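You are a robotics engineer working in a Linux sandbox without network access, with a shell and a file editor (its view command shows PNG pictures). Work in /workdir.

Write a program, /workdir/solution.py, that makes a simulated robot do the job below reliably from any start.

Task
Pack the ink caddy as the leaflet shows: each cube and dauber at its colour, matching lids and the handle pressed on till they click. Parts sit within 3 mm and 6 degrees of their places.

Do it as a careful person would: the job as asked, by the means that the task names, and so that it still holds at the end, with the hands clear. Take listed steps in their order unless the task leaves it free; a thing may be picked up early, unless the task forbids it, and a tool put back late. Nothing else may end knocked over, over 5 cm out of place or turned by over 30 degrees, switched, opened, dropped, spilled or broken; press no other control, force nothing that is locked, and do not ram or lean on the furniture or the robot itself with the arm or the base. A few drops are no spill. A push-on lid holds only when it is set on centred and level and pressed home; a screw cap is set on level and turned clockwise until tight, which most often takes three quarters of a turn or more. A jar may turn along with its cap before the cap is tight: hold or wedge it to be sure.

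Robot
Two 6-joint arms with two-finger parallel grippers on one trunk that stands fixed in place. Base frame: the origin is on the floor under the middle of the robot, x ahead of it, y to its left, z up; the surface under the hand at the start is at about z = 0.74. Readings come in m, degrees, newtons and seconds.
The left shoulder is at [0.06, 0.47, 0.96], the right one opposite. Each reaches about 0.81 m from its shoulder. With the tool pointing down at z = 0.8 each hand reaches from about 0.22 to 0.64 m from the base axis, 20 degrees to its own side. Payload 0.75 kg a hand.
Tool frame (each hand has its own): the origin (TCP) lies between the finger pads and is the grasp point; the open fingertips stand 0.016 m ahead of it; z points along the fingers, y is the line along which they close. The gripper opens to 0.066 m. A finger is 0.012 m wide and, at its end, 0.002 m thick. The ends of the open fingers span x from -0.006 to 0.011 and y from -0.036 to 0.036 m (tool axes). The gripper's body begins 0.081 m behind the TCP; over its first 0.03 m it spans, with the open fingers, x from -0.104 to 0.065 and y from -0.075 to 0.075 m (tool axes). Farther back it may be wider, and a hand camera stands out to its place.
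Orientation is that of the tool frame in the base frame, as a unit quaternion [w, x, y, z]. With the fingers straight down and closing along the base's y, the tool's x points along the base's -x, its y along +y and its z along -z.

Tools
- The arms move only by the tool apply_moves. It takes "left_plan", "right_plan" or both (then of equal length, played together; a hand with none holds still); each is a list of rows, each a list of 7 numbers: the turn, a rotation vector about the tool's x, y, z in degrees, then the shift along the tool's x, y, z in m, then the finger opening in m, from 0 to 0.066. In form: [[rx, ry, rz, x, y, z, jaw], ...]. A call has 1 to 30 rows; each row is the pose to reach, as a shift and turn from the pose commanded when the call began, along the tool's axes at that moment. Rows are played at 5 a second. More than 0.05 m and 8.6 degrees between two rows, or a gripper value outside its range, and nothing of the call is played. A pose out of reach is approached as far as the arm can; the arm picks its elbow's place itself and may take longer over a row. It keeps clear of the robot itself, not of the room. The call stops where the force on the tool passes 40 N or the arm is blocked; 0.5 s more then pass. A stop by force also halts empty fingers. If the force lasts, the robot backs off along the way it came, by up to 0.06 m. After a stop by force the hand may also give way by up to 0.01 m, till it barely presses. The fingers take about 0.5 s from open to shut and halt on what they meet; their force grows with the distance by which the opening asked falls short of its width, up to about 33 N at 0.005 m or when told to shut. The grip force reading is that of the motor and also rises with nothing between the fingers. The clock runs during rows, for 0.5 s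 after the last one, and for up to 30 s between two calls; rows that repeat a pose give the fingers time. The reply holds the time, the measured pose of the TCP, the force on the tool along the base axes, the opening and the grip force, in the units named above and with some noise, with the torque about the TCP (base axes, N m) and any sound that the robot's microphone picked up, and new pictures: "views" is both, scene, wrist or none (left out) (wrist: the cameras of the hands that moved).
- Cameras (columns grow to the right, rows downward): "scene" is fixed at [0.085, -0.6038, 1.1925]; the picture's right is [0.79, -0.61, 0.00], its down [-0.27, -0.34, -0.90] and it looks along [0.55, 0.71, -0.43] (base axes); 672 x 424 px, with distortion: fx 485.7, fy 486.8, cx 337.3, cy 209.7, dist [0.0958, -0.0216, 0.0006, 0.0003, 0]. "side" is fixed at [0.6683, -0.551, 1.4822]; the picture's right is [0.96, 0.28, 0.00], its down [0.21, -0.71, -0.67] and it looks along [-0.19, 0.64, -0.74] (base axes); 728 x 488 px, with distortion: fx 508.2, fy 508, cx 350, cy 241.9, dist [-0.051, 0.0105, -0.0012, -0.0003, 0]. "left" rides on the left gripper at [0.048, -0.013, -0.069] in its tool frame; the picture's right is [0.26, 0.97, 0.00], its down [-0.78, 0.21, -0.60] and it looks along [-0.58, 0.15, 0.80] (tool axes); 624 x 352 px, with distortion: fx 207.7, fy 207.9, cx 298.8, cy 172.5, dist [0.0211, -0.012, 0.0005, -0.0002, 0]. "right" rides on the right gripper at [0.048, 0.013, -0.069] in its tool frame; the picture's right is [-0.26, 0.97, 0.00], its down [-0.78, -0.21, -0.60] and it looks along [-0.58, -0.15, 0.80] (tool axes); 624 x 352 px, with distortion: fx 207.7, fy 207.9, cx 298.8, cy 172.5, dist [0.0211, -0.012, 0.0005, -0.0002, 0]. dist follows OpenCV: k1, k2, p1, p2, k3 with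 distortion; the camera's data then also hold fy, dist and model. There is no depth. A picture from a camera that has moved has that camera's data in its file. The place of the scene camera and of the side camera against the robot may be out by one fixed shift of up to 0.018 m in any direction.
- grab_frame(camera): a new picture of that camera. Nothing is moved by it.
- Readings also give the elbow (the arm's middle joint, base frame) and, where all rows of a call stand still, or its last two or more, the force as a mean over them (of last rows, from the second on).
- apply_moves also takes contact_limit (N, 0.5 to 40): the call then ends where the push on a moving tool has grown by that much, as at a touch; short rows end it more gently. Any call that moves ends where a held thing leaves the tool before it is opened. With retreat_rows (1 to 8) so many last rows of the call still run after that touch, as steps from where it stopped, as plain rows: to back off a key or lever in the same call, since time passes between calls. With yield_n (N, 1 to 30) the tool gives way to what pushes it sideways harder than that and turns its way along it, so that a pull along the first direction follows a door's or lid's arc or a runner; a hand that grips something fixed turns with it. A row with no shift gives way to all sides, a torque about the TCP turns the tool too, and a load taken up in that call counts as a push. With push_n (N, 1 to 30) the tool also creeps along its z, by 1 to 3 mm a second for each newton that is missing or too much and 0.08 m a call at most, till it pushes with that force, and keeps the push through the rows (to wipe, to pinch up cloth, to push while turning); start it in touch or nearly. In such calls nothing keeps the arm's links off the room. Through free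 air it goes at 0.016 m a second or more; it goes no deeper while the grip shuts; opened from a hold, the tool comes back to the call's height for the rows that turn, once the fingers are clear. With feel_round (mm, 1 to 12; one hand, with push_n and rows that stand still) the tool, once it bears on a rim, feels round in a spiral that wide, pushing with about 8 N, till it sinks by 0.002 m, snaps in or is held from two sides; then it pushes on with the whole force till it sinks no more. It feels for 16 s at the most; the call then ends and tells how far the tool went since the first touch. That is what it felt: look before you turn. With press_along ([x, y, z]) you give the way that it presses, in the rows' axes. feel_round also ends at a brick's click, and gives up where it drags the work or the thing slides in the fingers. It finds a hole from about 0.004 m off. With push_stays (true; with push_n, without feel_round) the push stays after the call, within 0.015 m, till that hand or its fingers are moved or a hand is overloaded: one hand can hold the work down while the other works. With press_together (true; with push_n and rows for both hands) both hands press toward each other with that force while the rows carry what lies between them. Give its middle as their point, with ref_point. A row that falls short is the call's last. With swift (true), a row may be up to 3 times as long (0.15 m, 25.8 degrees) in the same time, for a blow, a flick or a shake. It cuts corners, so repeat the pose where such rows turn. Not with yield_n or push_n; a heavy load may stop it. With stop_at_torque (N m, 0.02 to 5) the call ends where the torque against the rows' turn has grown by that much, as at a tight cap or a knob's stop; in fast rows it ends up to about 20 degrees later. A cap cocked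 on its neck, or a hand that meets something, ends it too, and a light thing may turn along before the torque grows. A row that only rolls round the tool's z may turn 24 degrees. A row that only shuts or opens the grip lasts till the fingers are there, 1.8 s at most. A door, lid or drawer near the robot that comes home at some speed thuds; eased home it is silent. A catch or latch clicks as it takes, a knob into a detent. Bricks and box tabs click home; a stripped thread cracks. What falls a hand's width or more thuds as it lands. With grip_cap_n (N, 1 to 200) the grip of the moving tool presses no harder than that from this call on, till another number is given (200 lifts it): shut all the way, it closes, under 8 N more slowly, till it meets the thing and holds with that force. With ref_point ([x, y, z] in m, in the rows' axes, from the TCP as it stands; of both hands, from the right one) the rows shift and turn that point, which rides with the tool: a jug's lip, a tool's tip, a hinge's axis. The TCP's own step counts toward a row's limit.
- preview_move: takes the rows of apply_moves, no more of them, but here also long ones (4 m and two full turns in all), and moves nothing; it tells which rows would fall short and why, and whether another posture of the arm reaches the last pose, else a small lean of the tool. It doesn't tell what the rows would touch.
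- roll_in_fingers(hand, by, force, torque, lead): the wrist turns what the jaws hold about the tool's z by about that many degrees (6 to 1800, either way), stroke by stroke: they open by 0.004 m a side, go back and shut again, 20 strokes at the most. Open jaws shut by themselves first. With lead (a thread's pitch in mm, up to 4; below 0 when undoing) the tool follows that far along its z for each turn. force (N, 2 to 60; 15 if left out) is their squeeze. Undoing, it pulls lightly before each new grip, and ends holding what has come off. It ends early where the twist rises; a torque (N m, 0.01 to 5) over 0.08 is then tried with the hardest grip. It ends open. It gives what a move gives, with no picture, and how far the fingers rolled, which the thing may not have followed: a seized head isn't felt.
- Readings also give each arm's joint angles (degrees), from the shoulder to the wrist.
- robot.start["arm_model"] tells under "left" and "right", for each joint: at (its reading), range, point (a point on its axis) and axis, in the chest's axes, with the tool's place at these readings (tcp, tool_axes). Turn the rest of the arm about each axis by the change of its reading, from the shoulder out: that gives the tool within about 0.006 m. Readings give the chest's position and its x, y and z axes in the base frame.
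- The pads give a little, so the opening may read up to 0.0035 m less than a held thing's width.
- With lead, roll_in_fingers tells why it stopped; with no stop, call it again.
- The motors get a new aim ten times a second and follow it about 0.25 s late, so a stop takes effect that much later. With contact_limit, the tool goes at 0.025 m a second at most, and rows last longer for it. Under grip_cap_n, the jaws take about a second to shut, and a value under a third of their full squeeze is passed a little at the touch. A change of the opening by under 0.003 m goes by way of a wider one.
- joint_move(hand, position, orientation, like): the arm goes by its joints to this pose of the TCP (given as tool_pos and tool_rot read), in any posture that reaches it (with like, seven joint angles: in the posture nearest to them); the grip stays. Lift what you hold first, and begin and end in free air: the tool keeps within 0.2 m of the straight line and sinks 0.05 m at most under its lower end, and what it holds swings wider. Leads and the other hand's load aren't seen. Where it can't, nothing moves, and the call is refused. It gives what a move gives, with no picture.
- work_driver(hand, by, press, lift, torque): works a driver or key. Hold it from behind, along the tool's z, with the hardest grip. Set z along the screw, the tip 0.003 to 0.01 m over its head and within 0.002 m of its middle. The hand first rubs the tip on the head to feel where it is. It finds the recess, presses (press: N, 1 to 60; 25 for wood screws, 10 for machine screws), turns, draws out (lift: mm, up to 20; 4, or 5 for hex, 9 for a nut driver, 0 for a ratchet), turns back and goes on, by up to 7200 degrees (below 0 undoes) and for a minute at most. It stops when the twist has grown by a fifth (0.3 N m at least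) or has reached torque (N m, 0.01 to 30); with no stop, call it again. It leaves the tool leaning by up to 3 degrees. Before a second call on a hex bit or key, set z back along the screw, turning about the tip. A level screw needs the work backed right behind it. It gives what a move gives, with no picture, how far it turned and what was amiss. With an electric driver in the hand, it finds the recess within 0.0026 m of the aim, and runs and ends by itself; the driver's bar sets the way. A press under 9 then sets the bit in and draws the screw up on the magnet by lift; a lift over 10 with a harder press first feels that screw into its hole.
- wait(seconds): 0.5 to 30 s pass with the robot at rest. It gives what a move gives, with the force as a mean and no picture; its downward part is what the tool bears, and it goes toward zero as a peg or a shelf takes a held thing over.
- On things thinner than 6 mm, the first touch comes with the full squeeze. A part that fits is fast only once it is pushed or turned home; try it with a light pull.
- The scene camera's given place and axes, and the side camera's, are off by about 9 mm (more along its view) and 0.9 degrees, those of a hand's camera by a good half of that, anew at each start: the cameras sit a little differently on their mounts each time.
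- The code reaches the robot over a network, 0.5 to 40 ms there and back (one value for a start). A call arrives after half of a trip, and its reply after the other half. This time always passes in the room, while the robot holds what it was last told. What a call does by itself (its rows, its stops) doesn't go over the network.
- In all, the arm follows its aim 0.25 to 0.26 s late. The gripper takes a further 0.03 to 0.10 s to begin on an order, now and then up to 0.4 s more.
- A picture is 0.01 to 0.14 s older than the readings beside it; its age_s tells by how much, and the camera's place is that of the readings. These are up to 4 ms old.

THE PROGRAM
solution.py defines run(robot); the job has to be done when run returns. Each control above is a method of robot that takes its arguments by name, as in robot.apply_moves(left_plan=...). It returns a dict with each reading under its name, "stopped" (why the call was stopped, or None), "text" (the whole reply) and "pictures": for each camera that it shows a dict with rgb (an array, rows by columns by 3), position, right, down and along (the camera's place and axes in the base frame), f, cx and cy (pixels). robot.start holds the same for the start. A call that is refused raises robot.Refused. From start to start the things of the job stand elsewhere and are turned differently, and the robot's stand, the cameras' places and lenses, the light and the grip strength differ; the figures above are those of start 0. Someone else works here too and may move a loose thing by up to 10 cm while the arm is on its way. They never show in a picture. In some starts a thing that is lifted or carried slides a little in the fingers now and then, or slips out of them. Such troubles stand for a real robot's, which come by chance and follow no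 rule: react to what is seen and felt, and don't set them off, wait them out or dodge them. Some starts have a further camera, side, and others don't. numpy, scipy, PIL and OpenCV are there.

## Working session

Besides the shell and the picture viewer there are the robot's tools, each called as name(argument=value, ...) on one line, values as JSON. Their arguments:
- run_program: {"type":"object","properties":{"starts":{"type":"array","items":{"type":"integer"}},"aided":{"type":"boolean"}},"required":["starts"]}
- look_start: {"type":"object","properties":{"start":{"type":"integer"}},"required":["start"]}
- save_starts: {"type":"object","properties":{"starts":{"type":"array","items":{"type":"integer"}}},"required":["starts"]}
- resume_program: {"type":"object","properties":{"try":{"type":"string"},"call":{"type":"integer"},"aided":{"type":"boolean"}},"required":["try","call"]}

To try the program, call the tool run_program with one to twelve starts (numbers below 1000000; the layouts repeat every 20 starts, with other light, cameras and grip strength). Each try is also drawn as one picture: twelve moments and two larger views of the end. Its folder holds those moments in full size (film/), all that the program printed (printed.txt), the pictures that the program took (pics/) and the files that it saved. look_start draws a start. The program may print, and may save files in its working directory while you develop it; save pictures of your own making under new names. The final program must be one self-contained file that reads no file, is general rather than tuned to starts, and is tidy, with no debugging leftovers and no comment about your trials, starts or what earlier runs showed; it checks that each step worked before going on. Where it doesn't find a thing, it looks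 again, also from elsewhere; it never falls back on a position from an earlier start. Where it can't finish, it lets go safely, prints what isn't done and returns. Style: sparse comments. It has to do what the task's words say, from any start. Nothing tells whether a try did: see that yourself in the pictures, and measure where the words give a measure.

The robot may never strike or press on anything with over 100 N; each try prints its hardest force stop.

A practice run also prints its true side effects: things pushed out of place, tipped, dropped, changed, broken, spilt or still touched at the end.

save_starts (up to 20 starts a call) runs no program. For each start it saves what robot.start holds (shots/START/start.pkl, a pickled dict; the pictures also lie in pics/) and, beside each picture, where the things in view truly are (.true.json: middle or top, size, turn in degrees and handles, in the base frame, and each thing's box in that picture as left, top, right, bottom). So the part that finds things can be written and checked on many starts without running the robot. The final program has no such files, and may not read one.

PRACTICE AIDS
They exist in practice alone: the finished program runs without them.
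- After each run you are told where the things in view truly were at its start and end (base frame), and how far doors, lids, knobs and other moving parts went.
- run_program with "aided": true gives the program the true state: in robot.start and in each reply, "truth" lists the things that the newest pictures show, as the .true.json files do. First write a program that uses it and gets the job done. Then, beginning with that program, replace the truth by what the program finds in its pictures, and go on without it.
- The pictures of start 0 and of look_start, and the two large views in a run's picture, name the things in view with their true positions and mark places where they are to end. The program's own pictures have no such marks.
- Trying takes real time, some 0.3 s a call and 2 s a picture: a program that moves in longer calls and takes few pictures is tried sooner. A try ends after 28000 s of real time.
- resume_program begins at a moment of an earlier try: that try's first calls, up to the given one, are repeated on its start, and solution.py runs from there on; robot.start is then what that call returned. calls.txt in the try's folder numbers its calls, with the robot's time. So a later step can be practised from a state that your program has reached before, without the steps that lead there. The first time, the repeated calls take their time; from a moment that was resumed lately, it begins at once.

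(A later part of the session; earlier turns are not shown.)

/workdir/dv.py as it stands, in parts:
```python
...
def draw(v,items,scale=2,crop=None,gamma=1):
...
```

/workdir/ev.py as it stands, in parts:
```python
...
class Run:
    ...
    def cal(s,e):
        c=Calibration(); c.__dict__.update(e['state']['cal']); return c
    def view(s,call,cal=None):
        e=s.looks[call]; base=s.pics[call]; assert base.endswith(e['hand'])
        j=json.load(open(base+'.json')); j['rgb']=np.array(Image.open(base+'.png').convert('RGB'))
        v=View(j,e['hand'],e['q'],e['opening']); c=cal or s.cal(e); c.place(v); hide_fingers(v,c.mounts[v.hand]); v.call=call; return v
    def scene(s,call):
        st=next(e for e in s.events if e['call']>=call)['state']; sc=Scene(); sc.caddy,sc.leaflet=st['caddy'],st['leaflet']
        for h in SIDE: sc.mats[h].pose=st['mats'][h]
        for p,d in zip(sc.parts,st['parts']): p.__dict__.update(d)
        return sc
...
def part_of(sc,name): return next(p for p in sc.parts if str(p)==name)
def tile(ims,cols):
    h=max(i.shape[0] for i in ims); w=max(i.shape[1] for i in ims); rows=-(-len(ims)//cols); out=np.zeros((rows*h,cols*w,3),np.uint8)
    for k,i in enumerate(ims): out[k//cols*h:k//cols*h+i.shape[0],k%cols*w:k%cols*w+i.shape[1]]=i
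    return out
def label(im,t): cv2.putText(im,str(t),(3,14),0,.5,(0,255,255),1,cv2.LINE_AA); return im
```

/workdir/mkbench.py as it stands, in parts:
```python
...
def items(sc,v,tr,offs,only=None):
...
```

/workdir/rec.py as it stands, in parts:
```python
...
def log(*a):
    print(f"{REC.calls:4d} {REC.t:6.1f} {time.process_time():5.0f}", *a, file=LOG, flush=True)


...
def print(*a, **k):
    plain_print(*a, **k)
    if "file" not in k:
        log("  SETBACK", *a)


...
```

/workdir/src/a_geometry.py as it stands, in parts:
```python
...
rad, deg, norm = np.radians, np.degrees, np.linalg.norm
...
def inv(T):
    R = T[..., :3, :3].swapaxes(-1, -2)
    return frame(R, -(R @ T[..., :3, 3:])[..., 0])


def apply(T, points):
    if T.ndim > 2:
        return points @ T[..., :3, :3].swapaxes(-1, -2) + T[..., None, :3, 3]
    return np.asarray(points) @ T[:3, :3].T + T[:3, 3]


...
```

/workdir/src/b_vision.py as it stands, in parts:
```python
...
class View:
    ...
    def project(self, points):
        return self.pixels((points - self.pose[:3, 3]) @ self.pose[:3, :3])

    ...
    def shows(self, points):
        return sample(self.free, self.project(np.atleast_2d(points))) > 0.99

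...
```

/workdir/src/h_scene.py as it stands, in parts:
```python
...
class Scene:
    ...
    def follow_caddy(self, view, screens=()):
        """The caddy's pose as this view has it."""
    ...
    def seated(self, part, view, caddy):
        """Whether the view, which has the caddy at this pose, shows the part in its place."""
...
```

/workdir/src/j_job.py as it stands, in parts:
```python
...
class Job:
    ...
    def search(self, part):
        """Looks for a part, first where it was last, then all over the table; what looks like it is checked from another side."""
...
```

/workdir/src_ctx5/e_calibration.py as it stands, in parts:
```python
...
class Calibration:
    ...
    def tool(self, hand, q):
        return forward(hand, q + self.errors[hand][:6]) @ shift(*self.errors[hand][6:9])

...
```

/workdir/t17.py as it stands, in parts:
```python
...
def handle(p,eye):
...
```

```bash
cd /workdir; for s in 20 21 22 23 25 27 35 38; do echo "== $s"; grep -n "handle" runs/024_start$s/log.txt | head -3 | cut -c1-150; done; echo; grep -A60 "advance handle 1" runs/024_start23/log.txt | cut -c1-170
```

```text
== 20
27:  40   81.6    88    handle [ 602.5 -219.   794.5] 0
== 21
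28:  42   83.8    81    handle [ 628.1 -243.8  794.5] 0
296: 474  915.9   152 advance handle 1 caddy [334.9  15. ]
297: 474  915.9   152   move handle right pitch 22.5 open 29 from [ 628.1 -243.8  794.5] tilt 0 lean 23 PACK lean 23
== 22
27:  40   78.8    79    handle [ 612.2 -225.9  794.5] 0
== 23
27:  40   79.8    81    handle [ 595.9 -227.8  794.5] 0
321: 519  935.1   144 advance handle 1 caddy [330.3  17.2]
322: 519  935.1   144   move handle right pitch 15.0 open 29 from [ 595.9 -227.8  794.5] tilt 0 lean 15 PACK lean 15
== 25
27:  40   80.5    79    handle [ 603.4 -271.3  794.5] 0
140: 296  602.2   165   SETBACK Not packed: green cube, red lid, orange lid, yellow lid, green lid, blue lid, purple lid, red dauber, orange dauber, y
== 27
27:  40   81.9    83    handle [ 607.2 -215.6  794.5] 0
== 35
27:  40   77.9    72    handle [ 616.4 -291.5  794.5] 0
282: 474  894.4   130 advance handle 1 caddy [328.1  24.4]
283: 474  894.4   130   move handle right pitch 15.0 open 29 from [ 616.4 -291.5  794.5] tilt 0 lean 15 PACK lean 15
== 38
27:  40   79.4    79    handle [ 607.9 -208.2  794.5] 0
286: 443  816.9   131 advance handle 1 caddy [328.2  39.3]
287: 443  816.9   131   move handle right pitch 22.5 open 29 from [ 607.9 -208.2  794.5] tilt 0 lean 23 PACK lean 23

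 519  935.1   144 advance handle 1 caddy [330.3  17.2]
 519  935.1   144   move handle right pitch 15.0 open 29 from [ 595.9 -227.8  794.5] tilt 0 lean 15 PACK lean 15
 522  946.5   144     update  [-2.2 -1.1 -0.6][ 0.   0.1 -0.1]  []
 524  948.2   144     close 0.71 [ 1.5 -0.5 -0.9][-0.1 -0.  -0. ] 
 526  950.8   144     work miss [ 0.2 -0.1  0.1] [0.2, -0.9, 2.9]
 527  951.9   144     gripped 0.0148
 534  969.1   145     held 0.57 [-0.7 -0.  -1.8][-0.  -0.2  0.1]
 536  971.5   145     settled [-0.4 -0.2 -2.6]
 537  972.9   145     work [-0.7 -1.2  6.7][-0.2  0.2 -0. ] [1.9, 4.6, 3.2]
 538  976.0   145    HEARD snap STOP None
 538  976.0   145     work [0.1 0.3 0.3][ 0.2 -0.2  0. ] [-1.1, -0.2, 19.0]
 542  980.2   145     seatfit handle 0.76 [ 0.9  2.5 -1.8][ 6.2  0.9 -1.7]
 542  980.2   145   SETBACK handle, it isn't firmly in its place
 544  983.5   145 advance handle 2 caddy [329.1  18.5]
 549  999.3   146   found handle [329.2  16.7 803.8] 
 549  999.3   146   press handle
 554 1006.4   146     settled [ 0.4  0.4 -0. ]
 555 1008.9   146     work miss [-0.7 -0.4  0.8] [5.6, -5.8, 28.0]
 559 1014.3   147     seatfit handle 0.87 [-0.8  0.1 -1. ][ 0.2 -0.3  0.1]
 559 1014.3   147     packed handle 
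 559 1014.3   147 inspect
 561 1016.3   147     seatfit yellow lid 0.74 [-0.5 -1.3  1.7][-2.3 -0.8 -1. ]
 561 1016.3   147     seatfit red dauber 0.00 [0. 0. 0.][-0.  0.  0.]
 561 1016.3   147     seatfit orange dauber 0.00 [0. 0. 0.][-0.  0.  0.]
 561 1016.3   147     seatfit yellow dauber 0.00 [0. 0. 0.][-0.  0.  0.]
 561 1016.3   148     seatfit purple dauber 0.00 [-0.1 -1.5  0.1][2.2 1.  0. ]
 563 1020.6   148     seatfit red dauber 0.00 [0. 0. 0.][0. 0. 0.]
 563 1020.6   148     seatfit orange dauber 0.00 [0. 0. 0.][0. 0. 0.]
 563 1020.6   148     seatfit yellow dauber 0.00 [0. 0. 0.][0. 0. 0.]
 566 1033.0   148   doubts []
 567 1039.4   149   SETBACK The caddy is packed.
 567 1039.4   149 end
```

View /workdir/runs/024_start21/film.png

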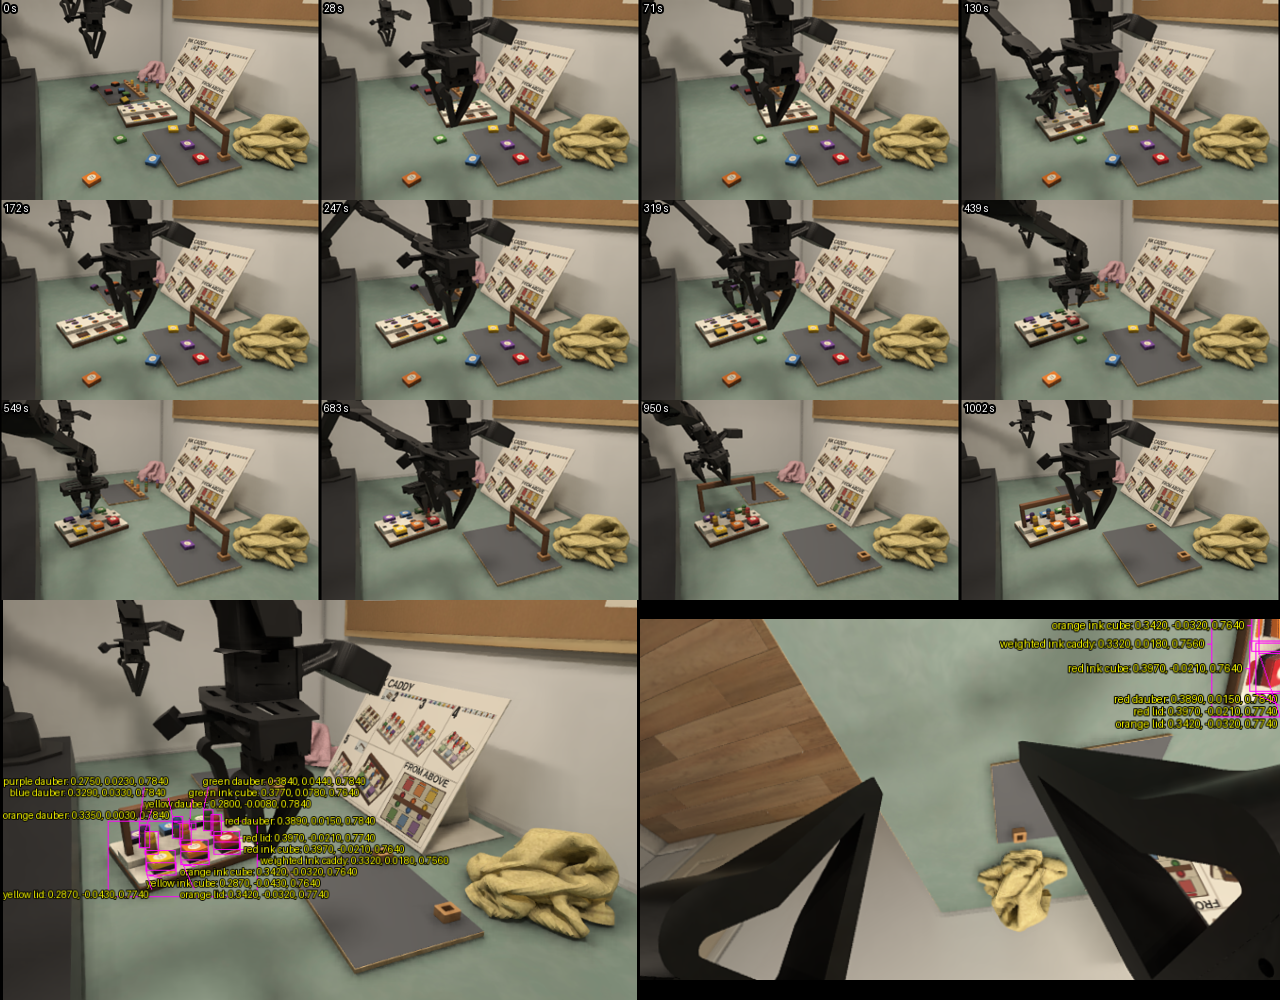

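```bash
cd /workdir; sed -n '30,140p' runs/024_start25/log.txt | cut -c1-170 | head -5; grep -n "" runs/024_start25/log.txt | sed -n '62,140p' | cut -c1-150 | grep -v "seatfit\|settled"
```

```text
  47  123.9    80     work miss [0.  1.5 0.4] [-6.4, 8.2, 10.9]
  49  132.2    80     work miss [8.4 6.3 1.7] [15.4, -5.8, 2.1]
  53  138.1    80     fit sight_caddy 0.92 258 [ 0.7  1.1 -0.3][-0.  -0.2  0.8]
  55  141.8    80     fit sight_caddy 0.92 235 [-0.8 -0.7 -0.1][-0.2  0.  -0. ]
  58  154.4    80     fit sight_caddy 0.88 254 [ 1.3  1.  -0.2][-0.3 -0.2  0. ]
62: 100  232.5    90 advance yellow cube 1 caddy [332.7   8.1]
63: 100  232.5    91   move yellow cube left pitch 15.0 open 46 from [355.2 176.2 750.4] tilt 0 lean 15 PACK lean 15
64: 102  236.4    91     update  [ 0.1  0.8 -0.5][ 0.   0.  -0.1] err [-6.2  1.7 -0. ] tilt 0/0 []
65: 104  238.2    91     close 0.90 [-0.5 -0.   0.3][-0.   0.  -0.1] err [-6.5  2.   0.3] tilt 0/0
66: 106  241.0    91     work miss [-0.5  1.2 -0.3] [1.7, -1.6, 2.6]
67: 107  242.2    91     gripped 0.0319
68: 110  249.5    92     held 0.80 [-0.2  0.1  0. ][-0.1  1.3 -0.1]
70: 112  253.2    92     work [ 1.  -0.7  2.5][-4.7 -5.1  0.1] [-1.6, 2.2, 7.0]
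71: 113  256.4    92     work [-1.2  1.7 -0.1][ 0.3 -0.1  0.2] [-6.9, 11.8, 11.7]
73: 117  260.5    92     packed yellow cube err [-4.8  2.9  0. ] tilt 0/0
74: 117  260.5    92 advance green cube 1 caddy [332.1   9. ]
75: 117  260.5    92   move green cube left pitch 7.5 open 46 from [502.9 156.3 759.3] tilt 0 lean 7 PACK lean 7
76: 119  264.6    93     update  [0.1 0.6 0.3][-0.   0.1 -0.2] err [-5.9  2.9  0.6] tilt 0/0 []
77: 121  267.2    93     close 0.89 [-0.3 -0.1 -0.2][ 0.  -0.  -0.4] err [-6.1  2.9  0.4] tilt 0/0
78: 123  270.1    93     work miss [-0.6 -0.5  0.3] [0.7, -1.8, 2.2]
79: 124  271.8    93     gripped 0.0319
80: 127  278.9    94   SETBACK green cube, it has slipped
81: 131  288.9    96   SETBACK green cube, it has slipped
82: 135  296.5    98   SETBACK green cube, it has slipped
83: 139  304.2   100   SETBACK green cube, it has slipped
84: 143  311.9   102   SETBACK blue cube, it has slipped
85: 147  319.6   104   SETBACK blue cube, it has slipped
86: 151  327.2   106   SETBACK blue cube, it has slipped
87: 155  335.1   108   SETBACK blue cube, it has slipped
88: 159  342.8   111   SETBACK purple cube, it has slipped
89: 163  350.4   113   SETBACK purple cube, it has slipped
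90: 167  358.1   115   SETBACK purple cube, it has slipped
91: 171  365.8   117   SETBACK purple cube, it has slipped
92: 175  373.6   119   SETBACK green cube, it has slipped
93: 179  381.5   121   SETBACK green cube, it has slipped
94: 183  389.2   123   SETBACK green cube, it has slipped
95: 187  397.0   126   SETBACK green cube, it has slipped
96: 191  404.6   128   SETBACK blue cube, it has slipped
97: 195  412.6   130   SETBACK blue cube, it has slipped
98: 199  420.6   133   SETBACK blue cube, it has slipped
99: 203  428.4   135   SETBACK blue cube, it has slipped
100: 207  436.3   137   SETBACK purple cube, it has slipped
101: 211  444.1   139   SETBACK purple cube, it has slipped
102: 215  451.9   142   SETBACK purple cube, it has slipped
103: 219  459.8   144   SETBACK purple cube, it has slipped
104: 223  467.6   146   SETBACK green cube, it has slipped
105: 227  475.4   148   SETBACK green cube, it has slipped
106: 231  483.1   150   SETBACK green cube, it has slipped
107: 235  490.9   153   SETBACK green cube, it has slipped
108: 239  498.8   155   SETBACK blue cube, it has slipped
109: 243  506.5   157   SETBACK blue cube, it has slipped
110: 246  513.8   159    HEARD None STOP stopped in row 9 (left hand): the held thing left the tool; the commanded pose is now the measured one
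111: 247  514.6   159   SETBACK blue cube, the left arm was stopped: stopped in row 9 (left hand): the held thing left the tool; the commanded pose is
112: 249  517.7   159 advance blue cube 12 caddy [331.8   9. ]
113: 249  517.7   159   move blue cube left pitch 7.5 open 46 from [527.  283.1 759.8] tilt 0 lean 7 PACK lean 7
114: 251  521.4   161     update  [ 0.2 -0.  -0.3][0.  0.  0.3] err [-6.8  3.1  0.5] tilt 0/0 []
115: 253  524.6   161     close 0.91 [-0.1  0.3  0. ][ 0.  -0.1  0.2] err [-6.9  3.4  0.5] tilt 0/0
116: 255  527.2   161     work miss [0.7 0.1 0.5] [0.3, -0.1, 1.7]
117: 256  528.4   161     gripped 0.0319
118: 259  536.3   161     held 0.64 [0.3 0.1 0.4][-0.1  1.9  0.4]
120: 261  539.7   162     work [-0.2  0.7  2.5][-4.6 -5.1  0. ] [1.3, -3.3, 6.2]
121: 262  542.9   162     work [-0.8  2.  -0.3][0.3 0.1 0. ] [-2.2, 5.7, 11.4]
123: 266  546.9   162     packed blue cube err [-4.6  1.2  0. ] tilt 0/0
124: 266  546.9   162 advance purple cube 9 caddy [331.3   9.7]
125: 266  546.9   162   move purple cube left pitch 0.0 open 46 from [410.5 359.  756.5] tilt 13 lean 13 PACK lean 0
126: 268  552.8   163     update  [ 1.5  1.4 -1.4][ 1.5 -5.7 -1.6] err [-8.   3.3  0.2] tilt 19/21 []
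127: 270  555.4   163     close 0.73 [ 0.4 -0.5  0.7][-1.4 -1.9 -0.2] err [-8.1  3.   0.9] tilt 21/21
128: 272  558.3   163     work miss [ 1.6  0.  -0. ] [-4.0, 1.4, 3.5]
129: 273  559.5   163     gripped 0.0318
130: 277  569.1   164     held 0.74 [-0.9  0.1  0.8][ 0.1 -3.2 -0.2]
132: 282  575.3   164     work [ 1.3 -0.2  4.9][-4.6 -5.1 -0.1] [-1.1, 4.4, 7.6]
133: 283  578.5   164     work [0.1 0.5 2.9][-0.  -0.3 -0.1] [-5.0, 11.4, 13.0]
134: 287  583.7   164     held 0.71 [ 0.6 -0.   2.9][0.1 1.7 0.2]
136: 289  587.0   164     work [0.1 0.5 2.6][-4.6 -4.9  0.2] [0.0, -1.9, 8.4]
137: 290  590.3   164     work [-1.4  1.9  0.2][0.4 0.2 0. ] [-4.9, 10.8, 10.1]
139: 294  594.3   165     packed purple cube err [-4.2  1.1  0. ] tilt 0/0
140: 296  602.2   165   SETBACK Not packed: green cube, red lid, orange lid, yellow lid, green lid, blue lid, purple lid, red dauber, orange dauber, y
```

```bash
cd /workdir; cat > y2.py <<'E'
from ev import *
r=Run('024_start25'); ims=[]
for c in sorted(r.looks):
    e=r.looks[c]
    if 120<c<250: 
        t=e['truth'].get('green cube'); T=r.cal(e).tool(e['hand'],e['q'])
        print(c,e['by'],e['opening'],t and (apply(inv(T),np.array(t['centre']))*1e3,t['tilt']))
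for c in (110,127,131,235):
    v=r.view(c); ims.append(label(draw(v,[],2,(90,300,170,450),.7),c))
cv2.imwrite('v/a.png',tile(ims,2))
E
OMP_NUM_THREADS=1 python y2.py | awk 'NR<8 || NR%4==0'; sed -n 120,128p runs/024_start25/calls.txt
```

```text
121 pick 0.0456 (array([-0.8 , -1.72, 34.69]), 0)
127 hover 0.0267 (array([-1.49, -1.85, 23.99]), 1)
131 put_down 0.0267 (array([-3.16,  2.23, 25.44]), 4)
135 put_down 0.0267 (array([-2.7 ,  2.09, 25.88]), 4)
139 put_down 0.0267 (array([-3.07,  2.07, 25.95]), 4)
143 put_down 0.0267 (array([-2.65,  2.24, 25.71]), 4)
147 put_down 0.0267 (array([-2.37,  2.24, 25.25]), 4)
151 put_down 0.0267 (array([-2.77,  2.06, 25.37]), 4)
167 put_down 0.0267 (array([-2.73,  2.13, 25.89]), 4)
183 put_down 0.0267 (array([-2.66,  2.02, 26.  ]), 4)
199 put_down 0.0267 (array([-2.36,  2.26, 26.14]), 4)
215 put_down 0.0267 (array([-2.21,  2.26, 25.23]), 5)
231 put_down 0.0267 (array([-2.41,  1.95, 26.07]), 4)
120 267.2 s apply_moves
121 267.2 s grab_frame
122 268.3 s apply_moves
123 270.1 s apply_moves
124 271.8 s apply_moves
125 273.5 s apply_moves
126 278.9 s apply_moves
127 278.9 s grab_frame
128 280.1 s apply_moves
```

View /workdir/v/a.png

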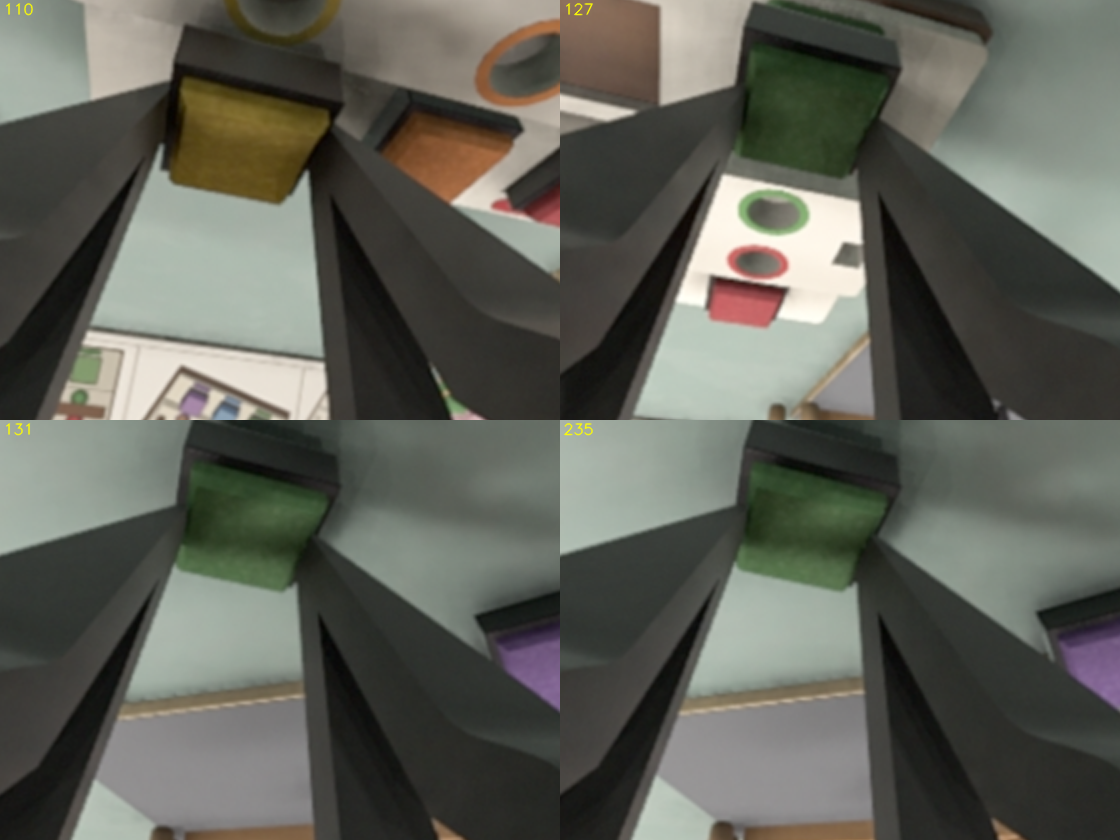

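```bash
cd /workdir; cat > y3.py <<'E'
import re,glob,sys
for f in sorted(glob.glob(sys.argv[1]+'/log.txt')):
    part=None;n=0
    for l in open(f):
        m=re.search(r'move (.*?) (left|right) pitch (\S+)',l)
        if m: part=m.group(1)+' p'+m.group(3); n+=1
        m=re.search(r'held (\S+) \[(.*?)\]\[(.*?)\]',l)
        if m:
            t=[float(x) for x in m.group(2).split()]; r=[float(x) for x in m.group(3).split()]
            if float(m.group(1))<.55 or max(map(abs,t))>2.5 or max(map(abs,r))>6: print(f[5:16],l.split()[0],part,m.group(0))
    print(f[5:16],n,'moves')
E
python y3.py 'runs/024*'
```

```text
024_start20 522 green dauber p7.5 held 0.54 [-0.1 -0.2 -0. ][ 0.5  0.5 -0.1]
024_start20 21 moves
024_start21 219 orange lid p7.5 held 0.94 [0.2 0.  3.2][0.1 1.6 0.2]
024_start21 396 yellow dauber p15.0 held 0.58 [0.2 0.7 0.5][-0.7 12.   0.3]
024_start21 398 yellow dauber p15.0 held 0.51 [ 0.2 -0.1 -0.5][ 0.2  0.4 -0.1]
024_start21 407 yellow dauber p15.0 held 0.55 [-0.5 -0.1 -1.3][ 0.3 -9.1 -0.1]
024_start21 21 moves
024_start22 143 green cube p7.5 held 0.48 [0.5 0.1 0.1][ 0.2  1.2 -0.1]
024_start22 319 purple lid p15.0 held 0.22 [-1.7 -0.  -0.1][-0.1  0.8  0.1]
024_start22 340 red dauber p15.0 held 0.52 [-0.2  0.4  0.3][-0.3 -2.3  0.1]
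024_start22 390 yellow dauber p15.0 held 0.50 [-1.   0.1 -0.1][ 0.3  3.4 -0.1]
024_start22 448 green dauber p15.0 held 0.32 [-0.6  0.3 -0.6][-0.2  4.   0. ]
024_start22 458 green dauber p15.0 held 0.33 [-0.9  0.3 -0.6][-0.4  5.2  0.1]
024_start22 465 green dauber p15.0 held 0.33 [-0.8  0.3 -0.9][-0.4  5.4  0.1]
024_start22 707 orange dauber p7.5 held 0.51 [-0.9  0.1  0.1][ 0.3 -4.7 -0. ]
024_start22 709 orange dauber p7.5 held 0.47 [0.1 0.2 0.1][ 0.2  0.9 -0. ]
024_start22 31 moves
024_start23 501 purple dauber p15.0 held 0.68 [0.3 0.1 1.2][ 0.2 10.3 -0.1]
024_start23 503 purple dauber p15.0 held 0.73 [ 0.2  0.3 -2.3][ -0.6 -10.4   0.1]
024_start23 22 moves
024_start25 287 purple cube p0.0 held 0.71 [ 0.6 -0.   2.9][0.1 1.7 0.2]
024_start25 6 moves
024_start27 475 green dauber p7.5 held 0.51 [-0.4 -0.3 -0.5][ 0.8  0.8 -0.1]
024_start27 567 purple dauber p7.5 held 0.53 [-0.3 -0.1  0.1][ 0.1  0.8 -0. ]
024_start27 24 moves
024_start35 322 red dauber p7.5 held 0.51 [-0.5 -0.2  0.4][ 0.1  0.9 -0. ]
024_start35 383 orange dauber p15.0 held 0.46 [-0.6  0.2  0.7][ 0.2  2.5 -0.1]
024_start35 404 yellow dauber p15.0 held 0.54 [-1.1  0.1 -0.5][ 0.3  1.4 -0.1]
024_start35 425 green dauber p22.5 held 0.50 [ 0.3  0.4 -0.6][-0.5 -0.7  0.1]
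024_start35 20 moves
024_start38 333 red dauber p15.0 held 0.54 [-0.4  0.1  0.5][-0.   1.1  0. ]
024_start38 21 moves
```

```bash
cd /workdir; grep -n "" runs/024_start22/log.txt | sed -n '/advance orange dauber 1/,$p' | cut -c1-175 | grep -v "settled" | head -120
```

```text
245: 347  686.8   120 advance orange dauber 1 caddy [328.9  11.1]
246: 347  686.8   124   move orange dauber left pitch 105.0 open 29 from [585.4 180.8 748.3] tilt 90 lean 15 to [340.  324.  747.8] tilt 90 lean 15
247: 349  695.1   125     update  [-0.3  0.5 -0.5][ 1.2  0.  -0. ] err [1.4 5.3 0.6] tilt 90/90 []
248: 351  697.3   125     close 0.69 [ 0.2 -0.   0.3][0.1 0.1 0. ] err [1.3 5.  0.4] tilt 90/90
249: 353  700.2   125     work miss [ 1.4 -2.2  3.8] [-11.5, 5.0, 3.8]
250: 353  700.2   125   SETBACK orange dauber, the fingers don't get round it
251: 355  703.2   125 advance orange dauber 2 caddy [328.9  11.1]
252: 355  703.2   130   move orange dauber left pitch 105.0 open 29 from [585.3 181.  748.4] tilt 90 lean 15 to [340.  324.  747.8] tilt 90 lean 15
253: 357  709.5   130     update  [-0.3  0.  -0.3][0.3 0.  0. ] err [1.2 5.3 0.7] tilt 90/90 []
254: 359  711.6   130     close 0.68 [-0.3  0.1  0.2][-0.4  0.   0. ] err [1.5 5.1 0.9] tilt 90/90
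255: 361  714.5   130     work miss [ 0.2 -1.5  3.6] [-2.8, -0.6, 4.5]
256: 361  714.5   130   SETBACK orange dauber, the fingers don't get round it
257: 363  717.5   130 advance orange dauber 3 caddy [328.9  11.1]
258: 363  717.5   134   move orange dauber left pitch 105.0 open 29 from [585.5 181.1 748.9] tilt 90 lean 15 to [340.  324.  747.8] tilt 90 lean 15
259: 365  723.4   135     update  [-0.1 -0.1 -0.4][0. 0. 0.] err [1.4 5.5 1. ] tilt 90/90 []
260: 367  725.4   135     close 0.63 [-0.4  0.2 -0.3][0.1 0.  0. ] err [1.5 5.8 1.4] tilt 90/90
261: 369  728.0   135     work miss [ 0.9 -1.4  3.5] [-9.3, 5.5, 2.9]
262: 369  728.0   135   SETBACK orange dauber, the fingers don't get round it
263: 371  731.1   135 advance orange dauber 4 caddy [328.9  11.1]
264: 371  731.1   139   move orange dauber left pitch 105.0 open 29 from [585.5 181.8 749.4] tilt 90 lean 15 to [340.  324.  747.8] tilt 90 lean 15
265: 373  736.9   140     update  [ 1.2 -0.4  0.6][-0.  -0.2 -0. ] err [1.2 5.2 0.3] tilt 90/90 []
266: 375  739.0   140     close 0.67 [-0.6 -0.  -0.2][0.2 0.  0. ] err [1.1 5.3 0.9] tilt 90/90
267: 377  741.7   140     work miss [ 1.2 -0.8  3.6] [-10.7, 5.3, 4.4]
268: 377  741.7   140   SETBACK orange dauber, the fingers don't get round it
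269: 379  744.8   140 advance yellow dauber 1 caddy [328.9  11.1]
270: 379  744.8   141   move yellow dauber left pitch 15.0 open 29 from [573.2 362.3 773.4] tilt 0 lean 15 PACK lean 15
271: 381  751.0   143     update  [-0.5 -0.  -0.4][ 0.  -0.1 -0. ] err [0.7 4.4 0. ] tilt 0/0 []
272: 383  754.1   143     close 0.47 [ 0.5  0.1 -0.5][ 0.1 -0.  -0. ] err [ 1.2  4.4 -0.4] tilt 0/0
273: 385  757.0   143     work miss [0.8 0.  1. ] [1.8, -0.8, 1.9]
274: 386  758.1   143     gripped 0.0146
275: 390  767.6   143     held 0.50 [-1.   0.1 -0.1][ 0.3  3.4 -0.1]
277: 395  773.8   143     work [0.1 2.  7.5][-0.  -0.2 -0.1] [-1.5, 0.5, 5.2]
278: 396  775.6   143     work [-0.1  0.4 -2.3][ 0.1 -0.3 -0. ] [0.2, -1.8, 2.4]
279: 400  780.4   143     seatfit yellow dauber 0.61 [ 0.   0.1 -0.1][-1.1 -0.7 -0. ]
280: 400  780.4   144     packed yellow dauber err [2.9 1.6 0. ] tilt 0/0
281: 400  780.4   144 advance green dauber 1 caddy [329.   11.3]
282: 437  865.5   156   found green dauber [625.1 209.5 764.3] err [ 5.1  2.5 -8.7] tilt 0/0
283: 437  865.5   157   move green dauber left pitch 15.0 open 29 from [625.1 209.5 764.3] tilt 0 lean 15 PACK lean 15
284: 440  873.8   158     update  [ 0.1  1.1 -0.5][-0. -0. -0.] err [ 5.8  3.4 -9.2] tilt 0/0 []
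285: 442  876.2   158     close 0.34 [1.4 0.2 0.1][0. 0. 0.] err [ 7.1  2.8 -9.1] tilt 0/0
286: 444  879.0   158     work miss [-1.8 -1.  -3.4] [-9.0, 4.1, 2.0]
287: 445  880.1   158     gripped 0.0149
288: 448  888.5   158     held 0.32 [-0.6  0.3 -0.6][-0.2  4.   0. ]
290: 453  894.7   159     work [-1.4  0.5  6. ][ 0.1  0.1 -0.1] [1.1, 0.6, 0.7]
291: 454  896.5   159     work [-0.6  0.5  2.6][-0.1 -0.1 -0.4] [0.5, -0.6, 11.4]
292: 458  901.7   159     held 0.33 [-0.9  0.3 -0.6][-0.4  5.2  0.1]
294: 460  904.9   159     work [-2.8  3.5  3.8][0.9 0.5 0. ] [-1.7, 3.2, 0.9]
295: 461  906.7   159     work [0.  0.5 2.7][ 0.2 -0.1 -0.2] [-1.6, 1.9, 10.7]
296: 465  911.9   159     held 0.33 [-0.8  0.3 -0.9][-0.4  5.4  0.1]
298: 468  916.0   159     work [0.1 0.5 7.3][-0.  -0.   0.2] [0.5, -1.7, 2.6]
299: 469  917.8   159     work [0.9 1.2 2.3][ 0.2 -0.3  0.1] [-1.6, 1.5, 10.0]
300: 473  921.8   159     seatfit green dauber 0.00 [-0.6 -0.3 -0.1][ 0.5 -0.4 -0. ]
301: 473  921.8   159   SETBACK green dauber, it isn't firmly in its place
302: 475  924.9   159 advance green dauber 2 caddy [329.2  10.8]
303: 518 1032.7   171   found green dauber [313.7  59.1 787.8] err [-0.3  1.1  1.8] tilt 58/39
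304: 518 1032.7   175   move green dauber right pitch 37.5 open 29 from [313.7  59.1 787.8] tilt 58 lean -16 PACK lean 38
305: 521 1047.8   176     update LOST [0. 0. 0.][0. 0. 0.] err [-0.3  1.1  1.8] tilt 58/39 []
306: 521 1047.8   176   SETBACK green dauber, things are not as they were last seen
307: 523 1051.9   176 advance green dauber 3 caddy [329.2  10.8]
308: 567 1169.1   189   found green dauber [313.7  59.3 788. ] err [-0.3  1.3  2. ] tilt 59/39
309: 567 1169.1   194   move green dauber right pitch 37.5 open 29 from [313.7  59.3 788. ] tilt 59 lean -16 PACK lean 38
310: 570 1184.7   195     update LOST [0. 0. 0.][0. 0. 0.] err [-0.3  1.3  2. ] tilt 59/39 []
311: 570 1184.7   195   SETBACK green dauber, things are not as they were last seen
312: 572 1188.9   195 advance green dauber 4 caddy [329.2  10.8]
313: 616 1307.0   209   found green dauber [313.4  58.9 788.6] err [-0.6  0.9  2.6] tilt 59/39
314: 616 1307.0   213   move green dauber right pitch 37.5 open 29 from [313.4  58.9 788.6] tilt 59 lean -17 PACK lean 38
315: 619 1322.4   214     update LOST [0. 0. 0.][0. 0. 0.] err [-0.6  0.9  2.6] tilt 59/39 []
316: 619 1322.4   214   SETBACK green dauber, things are not as they were last seen
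317: 621 1326.6   214 advance blue dauber 1 caddy [329.2  10.8]
318: 621 1326.6   215   move blue dauber left pitch 15.0 open 29 from [598.  435.3 773.2] tilt 0 lean 15 PACK lean 15
319: 624 1337.5   216     update  [ 0.2 -0.5 -0.5][ 0. -0.  0.] err [ 0.2  4.7 -0.3] tilt 0/0 []
320: 626 1339.9   216     close 0.46 [ 0.3 -0.  -0.3][-0. -0.  0.] err [ 0.5  4.7 -0.6] tilt 0/0
321: 628 1342.8   217     work miss [0.  0.3 0.6] [2.6, 0.4, 2.6]
322: 629 1343.9   217     gripped 0.0144
323: 633 1353.7   217     held 0.56 [-1. -0. -0.][ 0.3  1.  -0.1]
325: 637 1358.9   217     work [ 0.5 -0.8  8.1][ 0.1 -0.3 -0.2] [0.1, 0.4, 3.2]
326: 638 1360.7   217     work [-0.9 -0.1 -1.4][ 0.2 -0.  -0.3] [1.8, -1.2, 9.4]
327: 642 1364.6   217     seatfit blue dauber 0.68 [ 0.6 -0.1 -0.7][-0.1 -1.3  0. ]
328: 642 1364.6   217     packed blue dauber err [3.2 1.1 0. ] tilt 0/0
329: 642 1364.6   217 advance purple dauber 1 caddy [329.1  11. ]
330: 642 1364.6   222   move purple dauber left pitch -90.0 open 29 from [640.9 353.5 747.7] tilt 90 lean 0 to [340.  276.  747.8] tilt 90 lean 0
331: 645 1377.5   222     update  [ 2.7 50.1 51.9][ 2.1 90.  -0. ] err [1.  4.4 0.2] tilt 0/0 ['purple dauber moved 63']
332: 645 1377.5   223   SETBACK purple dauber, things are not as they were last seen
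333: 647 1381.1   223 advance purple dauber 2 caddy [329.1  11. ]
334: 647 1381.1   224   move purple dauber left pitch 15.0 open 29 from [599.  314.4 773.2] tilt 0 lean 15 PACK lean 15
335: 649 1388.7   225     update  [-0.4  0.2 -0.3][ 0. -0. -0.] err [ 0.6  4.7 -0.1] tilt 0/0 []
336: 651 1391.7   225     close 0.44 [ 0.1  0.1 -0.5][-0. -0.  0.] err [ 0.8  4.7 -0.6] tilt 0/0
337: 653 1394.5   225     work miss [-0.6 -0.4 -0.5] [2.2, -0.9, 2.9]
338: 654 1395.6   225     gripped 0.0143
339: 658 1405.3   226     held 0.55 [-0.3  0.  -0.4][ 0.1 -0.5 -0. ]
341: 660 1408.6   226     work [0.7 0.8 6.1][0.1 0.2 0. ] [-0.5, 1.9, 2.4]
342: 661 1410.3   226     work [ 0.7  0.9 -0.2][ 0.  -0.   0.4] [-2.2, 3.4, 7.5]
343: 665 1414.1   226     seatfit purple dauber 0.52 [-0.   0.2  0.2][-0.6 -0.3 -0. ]
344: 665 1414.1   226     packed purple dauber err [3.1 1.7 0. ] tilt 0/0
345: 665 1414.1   226 advance orange dauber 5 caddy [328.8  11.1]
346: 665 1414.1   230   move orange dauber left pitch 105.0 open 29 from [585.2 180.7 748.7] tilt 90 lean 15 to [340.  324.  747.8] tilt 90 lean 15
347: 667 1423.7   231     update  [-0.  -0.1 -0.5][-0.2  0.   0. ] err [1.2 5.2 0.7] tilt 90/90 []
348: 669 1425.8   231     close 0.68 [0.  0.1 0.2][0.1 0.1 0. ] err [1.2 5.  0.7] tilt 90/90
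349: 671 1428.7   231     work miss [-0.4  0.   0.3] [-11.2, 5.9, 2.5]
350: 672 1429.8   231     gripped 0.0144
351: 675 1437.9   231     held 0.74 [-0.3 -0.2  1.2][-0.1  1.3 -0. ]
352: 677 1441.0   231     work miss [-0.8 -0.2  0.9] [-4.8, 3.6, 9.0]
353: 680 1445.0   232 advance orange dauber 6 caddy [328.8  11.1]
354: 680 1445.0   236   move orange dauber left pitch 52.5 open 29 from [340.  300.  747.8] tilt 90 lean -37 to [340. 300. 740.] tilt 0 lean 53
355: 682 1454.8   236     update  [ 0.3 -0.4 -0.5][-0.6 -0.  -0. ] err [ 1.9  2.5 -0.5] tilt 90/90 []
356: 684 1456.5   236     close 0.77 [ 0.   0.1 -0.3][ 0.4  0.  -0. ] err [ 1.8  2.7 -0.6] tilt 90/90
357: 686 1459.3   236     work miss [-0.7  0.5  0.4] [-3.4, 3.9, 4.0]
358: 687 1460.5   236     gripped 0.0148
359: 691 1472.5   237     held 0.79 [0.2 0.1 0.4][ 0.2  2.  -0.2]
360: 693 1475.6   237     work miss [ 0.4 -1.6  1. ] [-4.2, 6.6, 10.6]
361: 696 1480.1   237 advance orange dauber 7 caddy [328.8  11.1]
362: 696 1480.1   238   move orange dauber left pitch 7.5 open 29 from [340. 300. 764.] tilt 0 lean 7 PACK lean 7
363: 699 1489.5   239     update  [ 1.1 -1.6 -0.5][ 0.  -0.1  0. ] err [ 1.1  2.1 -0.5] tilt 0/0 []
364: 701 1491.6   239     close 0.61 [-0.1  0.2 -0.2][-0.  0.  0.] err [ 1.1  2.3 -0.7] tilt 0/0
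365: 703 1494.5   239     work miss [-0.3  0.2  0.7] [1.4, -0.3, 3.5]
366: 704 1495.6   239     gripped 0.0148
367: 707 1502.8   240     held 0.51 [-0.9  0.1  0.1][ 0.3 -4.7 -0. ]
368: 709 1504.1   240     held 0.47 [0.1 0.2 0.1][ 0.2  0.9 -0. ]
370: 712 1508.3   240     work [2.7 0.1 7.6][-0.1 -0.3  0. ] [1.2, -2.7, 2.6]
371: 713 1510.1   240     work [ 2.6  0.7 -0.3][-0.1 -0.3  0. ] [1.0, -3.0, 8.6]
```

```bash
cd /workdir; cat > y4.py <<'E'
from ev import *
# y4.py folder part calls... : crops around the part's true place, with the model at its believed pose
r=Run(sys.argv[1]); name=sys.argv[2]; ims=[]
for c in map(int,sys.argv[3:]):
    v=r.view(c); e=r.looks[c]; sc=r.scene(c+1); p=part_of(sc,name); a=e['state']['arms'][e['hand']]
    T=v.tool@a['hold'] if a['load']==name else p.pose
    t=e['truth'].get(name); at=np.array(t['centre']) if t else apply(T,p.height/2*Z)
    x,y=np.clip(v.project(np.array([at]))[0],(70,70),(554,282))
    ims.append(label(draw(v,[(p.edges,T)] if T is not None else [],3,(y-70,y+70,x-70,x+70),.7),f"{c} {e['by']} {t and t['tilt']}"))
cv2.imwrite('v/a.png',tile(ims,3))
E
OMP_NUM_THREADS=1 python y4.py 024_start22 "green dauber" 437 440 442 448 458 473
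```

```text
(no output)
```

View /workdir/v/a.png

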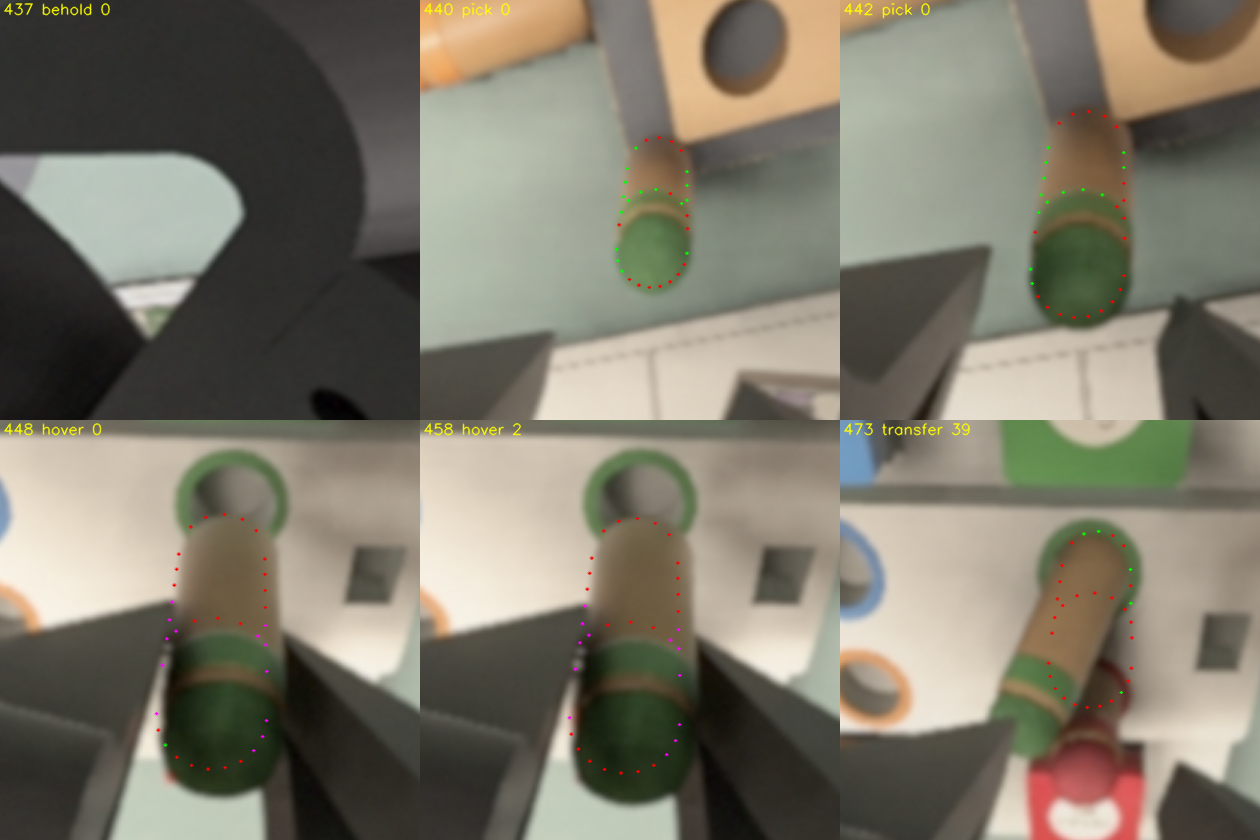

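```bash
cd /workdir; cat > y5.py <<'E'
from ev import *
# all seated() checks of a run: scores for every packed part, truth says where it is
import itertools
rows=[];ims=[]
for folder in sys.argv[1:]:
    r=Run(folder)
    for c,e in sorted(r.looks.items()):
        if e['by'] not in('transfer','behold'): continue
        sc=r.scene(c)
        if sc.caddy is None or sc.handle.place is None or sc.leaflet is None: continue
        v=r.view(c)
        if not v.shows(sc.caddy[:3,3]+.03*Z)[0] or norm((v.pose-sc.caddy)[:2,3])>.14: continue
        cad=e['truth'].get('weighted caddy')
        try: caddy=sc.follow_caddy(v)
        except Setback: print(folder,c,'caddy lost'); continue
        rows.append((folder,c,e['by']))
print(len(rows)); print([(f[-2:],c,b[0]) for f,c,b in rows if c>400][:150])
E
grep -n "seatfit\|SETBACK\|inspect\|doubts" runs/024_start27/log.txt | sed -n '/green dauber/,$p' | head -12 | cut -c1-140;  grep -n "seatfit\|SETBACK\|inspect\|doubts" runs/024_start38/log.txt | sed -n '/handle/,$p' | head -32 | cut -c1-140
```

```text
325: 482  951.6   161     seatfit green dauber 0.30 [0.2 0.2 0.3][ 0.1  0.5 -0. ]
326: 482  951.6   161   SETBACK green dauber, it isn't firmly in its place
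328: 520 1043.2   168   SETBACK green dauber, it is not to be seen
339: 541 1075.9   170     seatfit blue dauber 0.44 [0.1 0.1 0.1][0.3 0.8 0. ]
340: 541 1075.9   170   SETBACK blue dauber, it isn't firmly in its place
343: 555 1114.6   174     seatfit blue dauber 0.63 [-0.4  0.4 -0.2][0.1 1.3 0. ]
344: 557 1118.1   174     seatfit blue dauber 0.69 [ 0.3  0.4 -0.3][ 0.2  0.9 -0. ]
356: 575 1148.5   177     seatfit purple dauber 0.44 [ 0.4  0.3 -0.2][-0.4  0.4  0. ]
359: 611 1237.0   185   SETBACK green dauber, it is not to be seen
361: 649 1328.5   194   SETBACK green dauber, it is not to be seen
363: 687 1420.2   203   SETBACK green dauber, it is not to be seen
365: 725 1511.6   211   SETBACK green dauber, it is not to be seen
300: 466  862.4   132     seatfit handle 0.65 [-0.5  0.9 -1.3][ 1.2 -0.   0.3]
302: 466  862.4   132 inspect
304: 470  874.5   133     seatfit red dauber 0.00 [0. 0. 0.][ 0.  0. -0.]
305: 470  874.5   133     seatfit orange dauber 0.00 [0. 0. 0.][ 0.  0. -0.]
306: 470  874.5   133     seatfit yellow dauber 0.00 [0. 0. 0.][ 0.  0. -0.]
307: 472  878.6   133     seatfit red dauber 0.00 [0. 0. 0.][-0. -0.  0.]
308: 472  878.6   133     seatfit orange dauber 0.00 [0. 0. 0.][-0. -0.  0.]
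309: 472  878.6   133     seatfit yellow dauber 0.00 [0. 0. 0.][-0. -0.  0.]
310: 475  890.6   133     seatfit red dauber 0.00 [0. 0. 0.][-0.  0.  0.]
311: 475  890.6   133     seatfit orange dauber 0.00 [0. 0. 0.][-0.  0.  0.]
312: 475  890.6   133     seatfit yellow dauber 0.00 [0. 0. 0.][-0.  0.  0.]
313: 477  894.4   134     seatfit orange dauber 0.00 [-0.2 -0.4 -0.2][ 1.1 -0.2  0. ]
314: 477  894.4   134     seatfit yellow dauber 0.00 [-0.7  1.4 -0.1][4.3 0.5 0. ]
315: 477  894.4   134   doubts ['orange dauber', 'yellow dauber']
317: 517 1000.1   141   SETBACK orange dauber, it is not to be seen
319: 559 1112.2   148   SETBACK orange dauber, it is not to be seen
321: 601 1224.7   156   SETBACK orange dauber, it is not to be seen
323: 639 1315.0   165   SETBACK yellow dauber, it is not to be seen
325: 677 1405.4   174   SETBACK yellow dauber, it is not to be seen
327: 715 1495.7   182   SETBACK yellow dauber, it is not to be seen
329: 757 1608.1   191   SETBACK orange dauber, it is not to be seen
331: 799 1720.7   199   SETBACK orange dauber, it is not to be seen
361: 801 1722.0   199   SETBACK y", line 1851, in pack
```

```bash
cd /workdir; cat > y6.py <<'E'
from ev import *
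ims=[]
for folder,calls in (('024_start27',(482,541,555)),('024_start38',(470,475,477))):
    r=Run(folder)
    for c in calls:
        v=r.view(c); sc=r.scene(c); caddy=sc.follow_caddy(v)
        x,y=v.project(np.array([caddy[:3,3]+.04*Z]))[0]; x=np.clip(x,105,519); y=np.clip(y,80,272)
        ims.append(label(draw(v,[(d.edges,caddy@d.place) for d in sc.daubers],3,(y-80,y+80,x-105,x+105),.8),f"{folder[-2:]} {c}"))
cv2.imwrite('v/a.png',tile(ims,2))
E
OMP_NUM_THREADS=1 python y6.py
```

```text
(no output)
```

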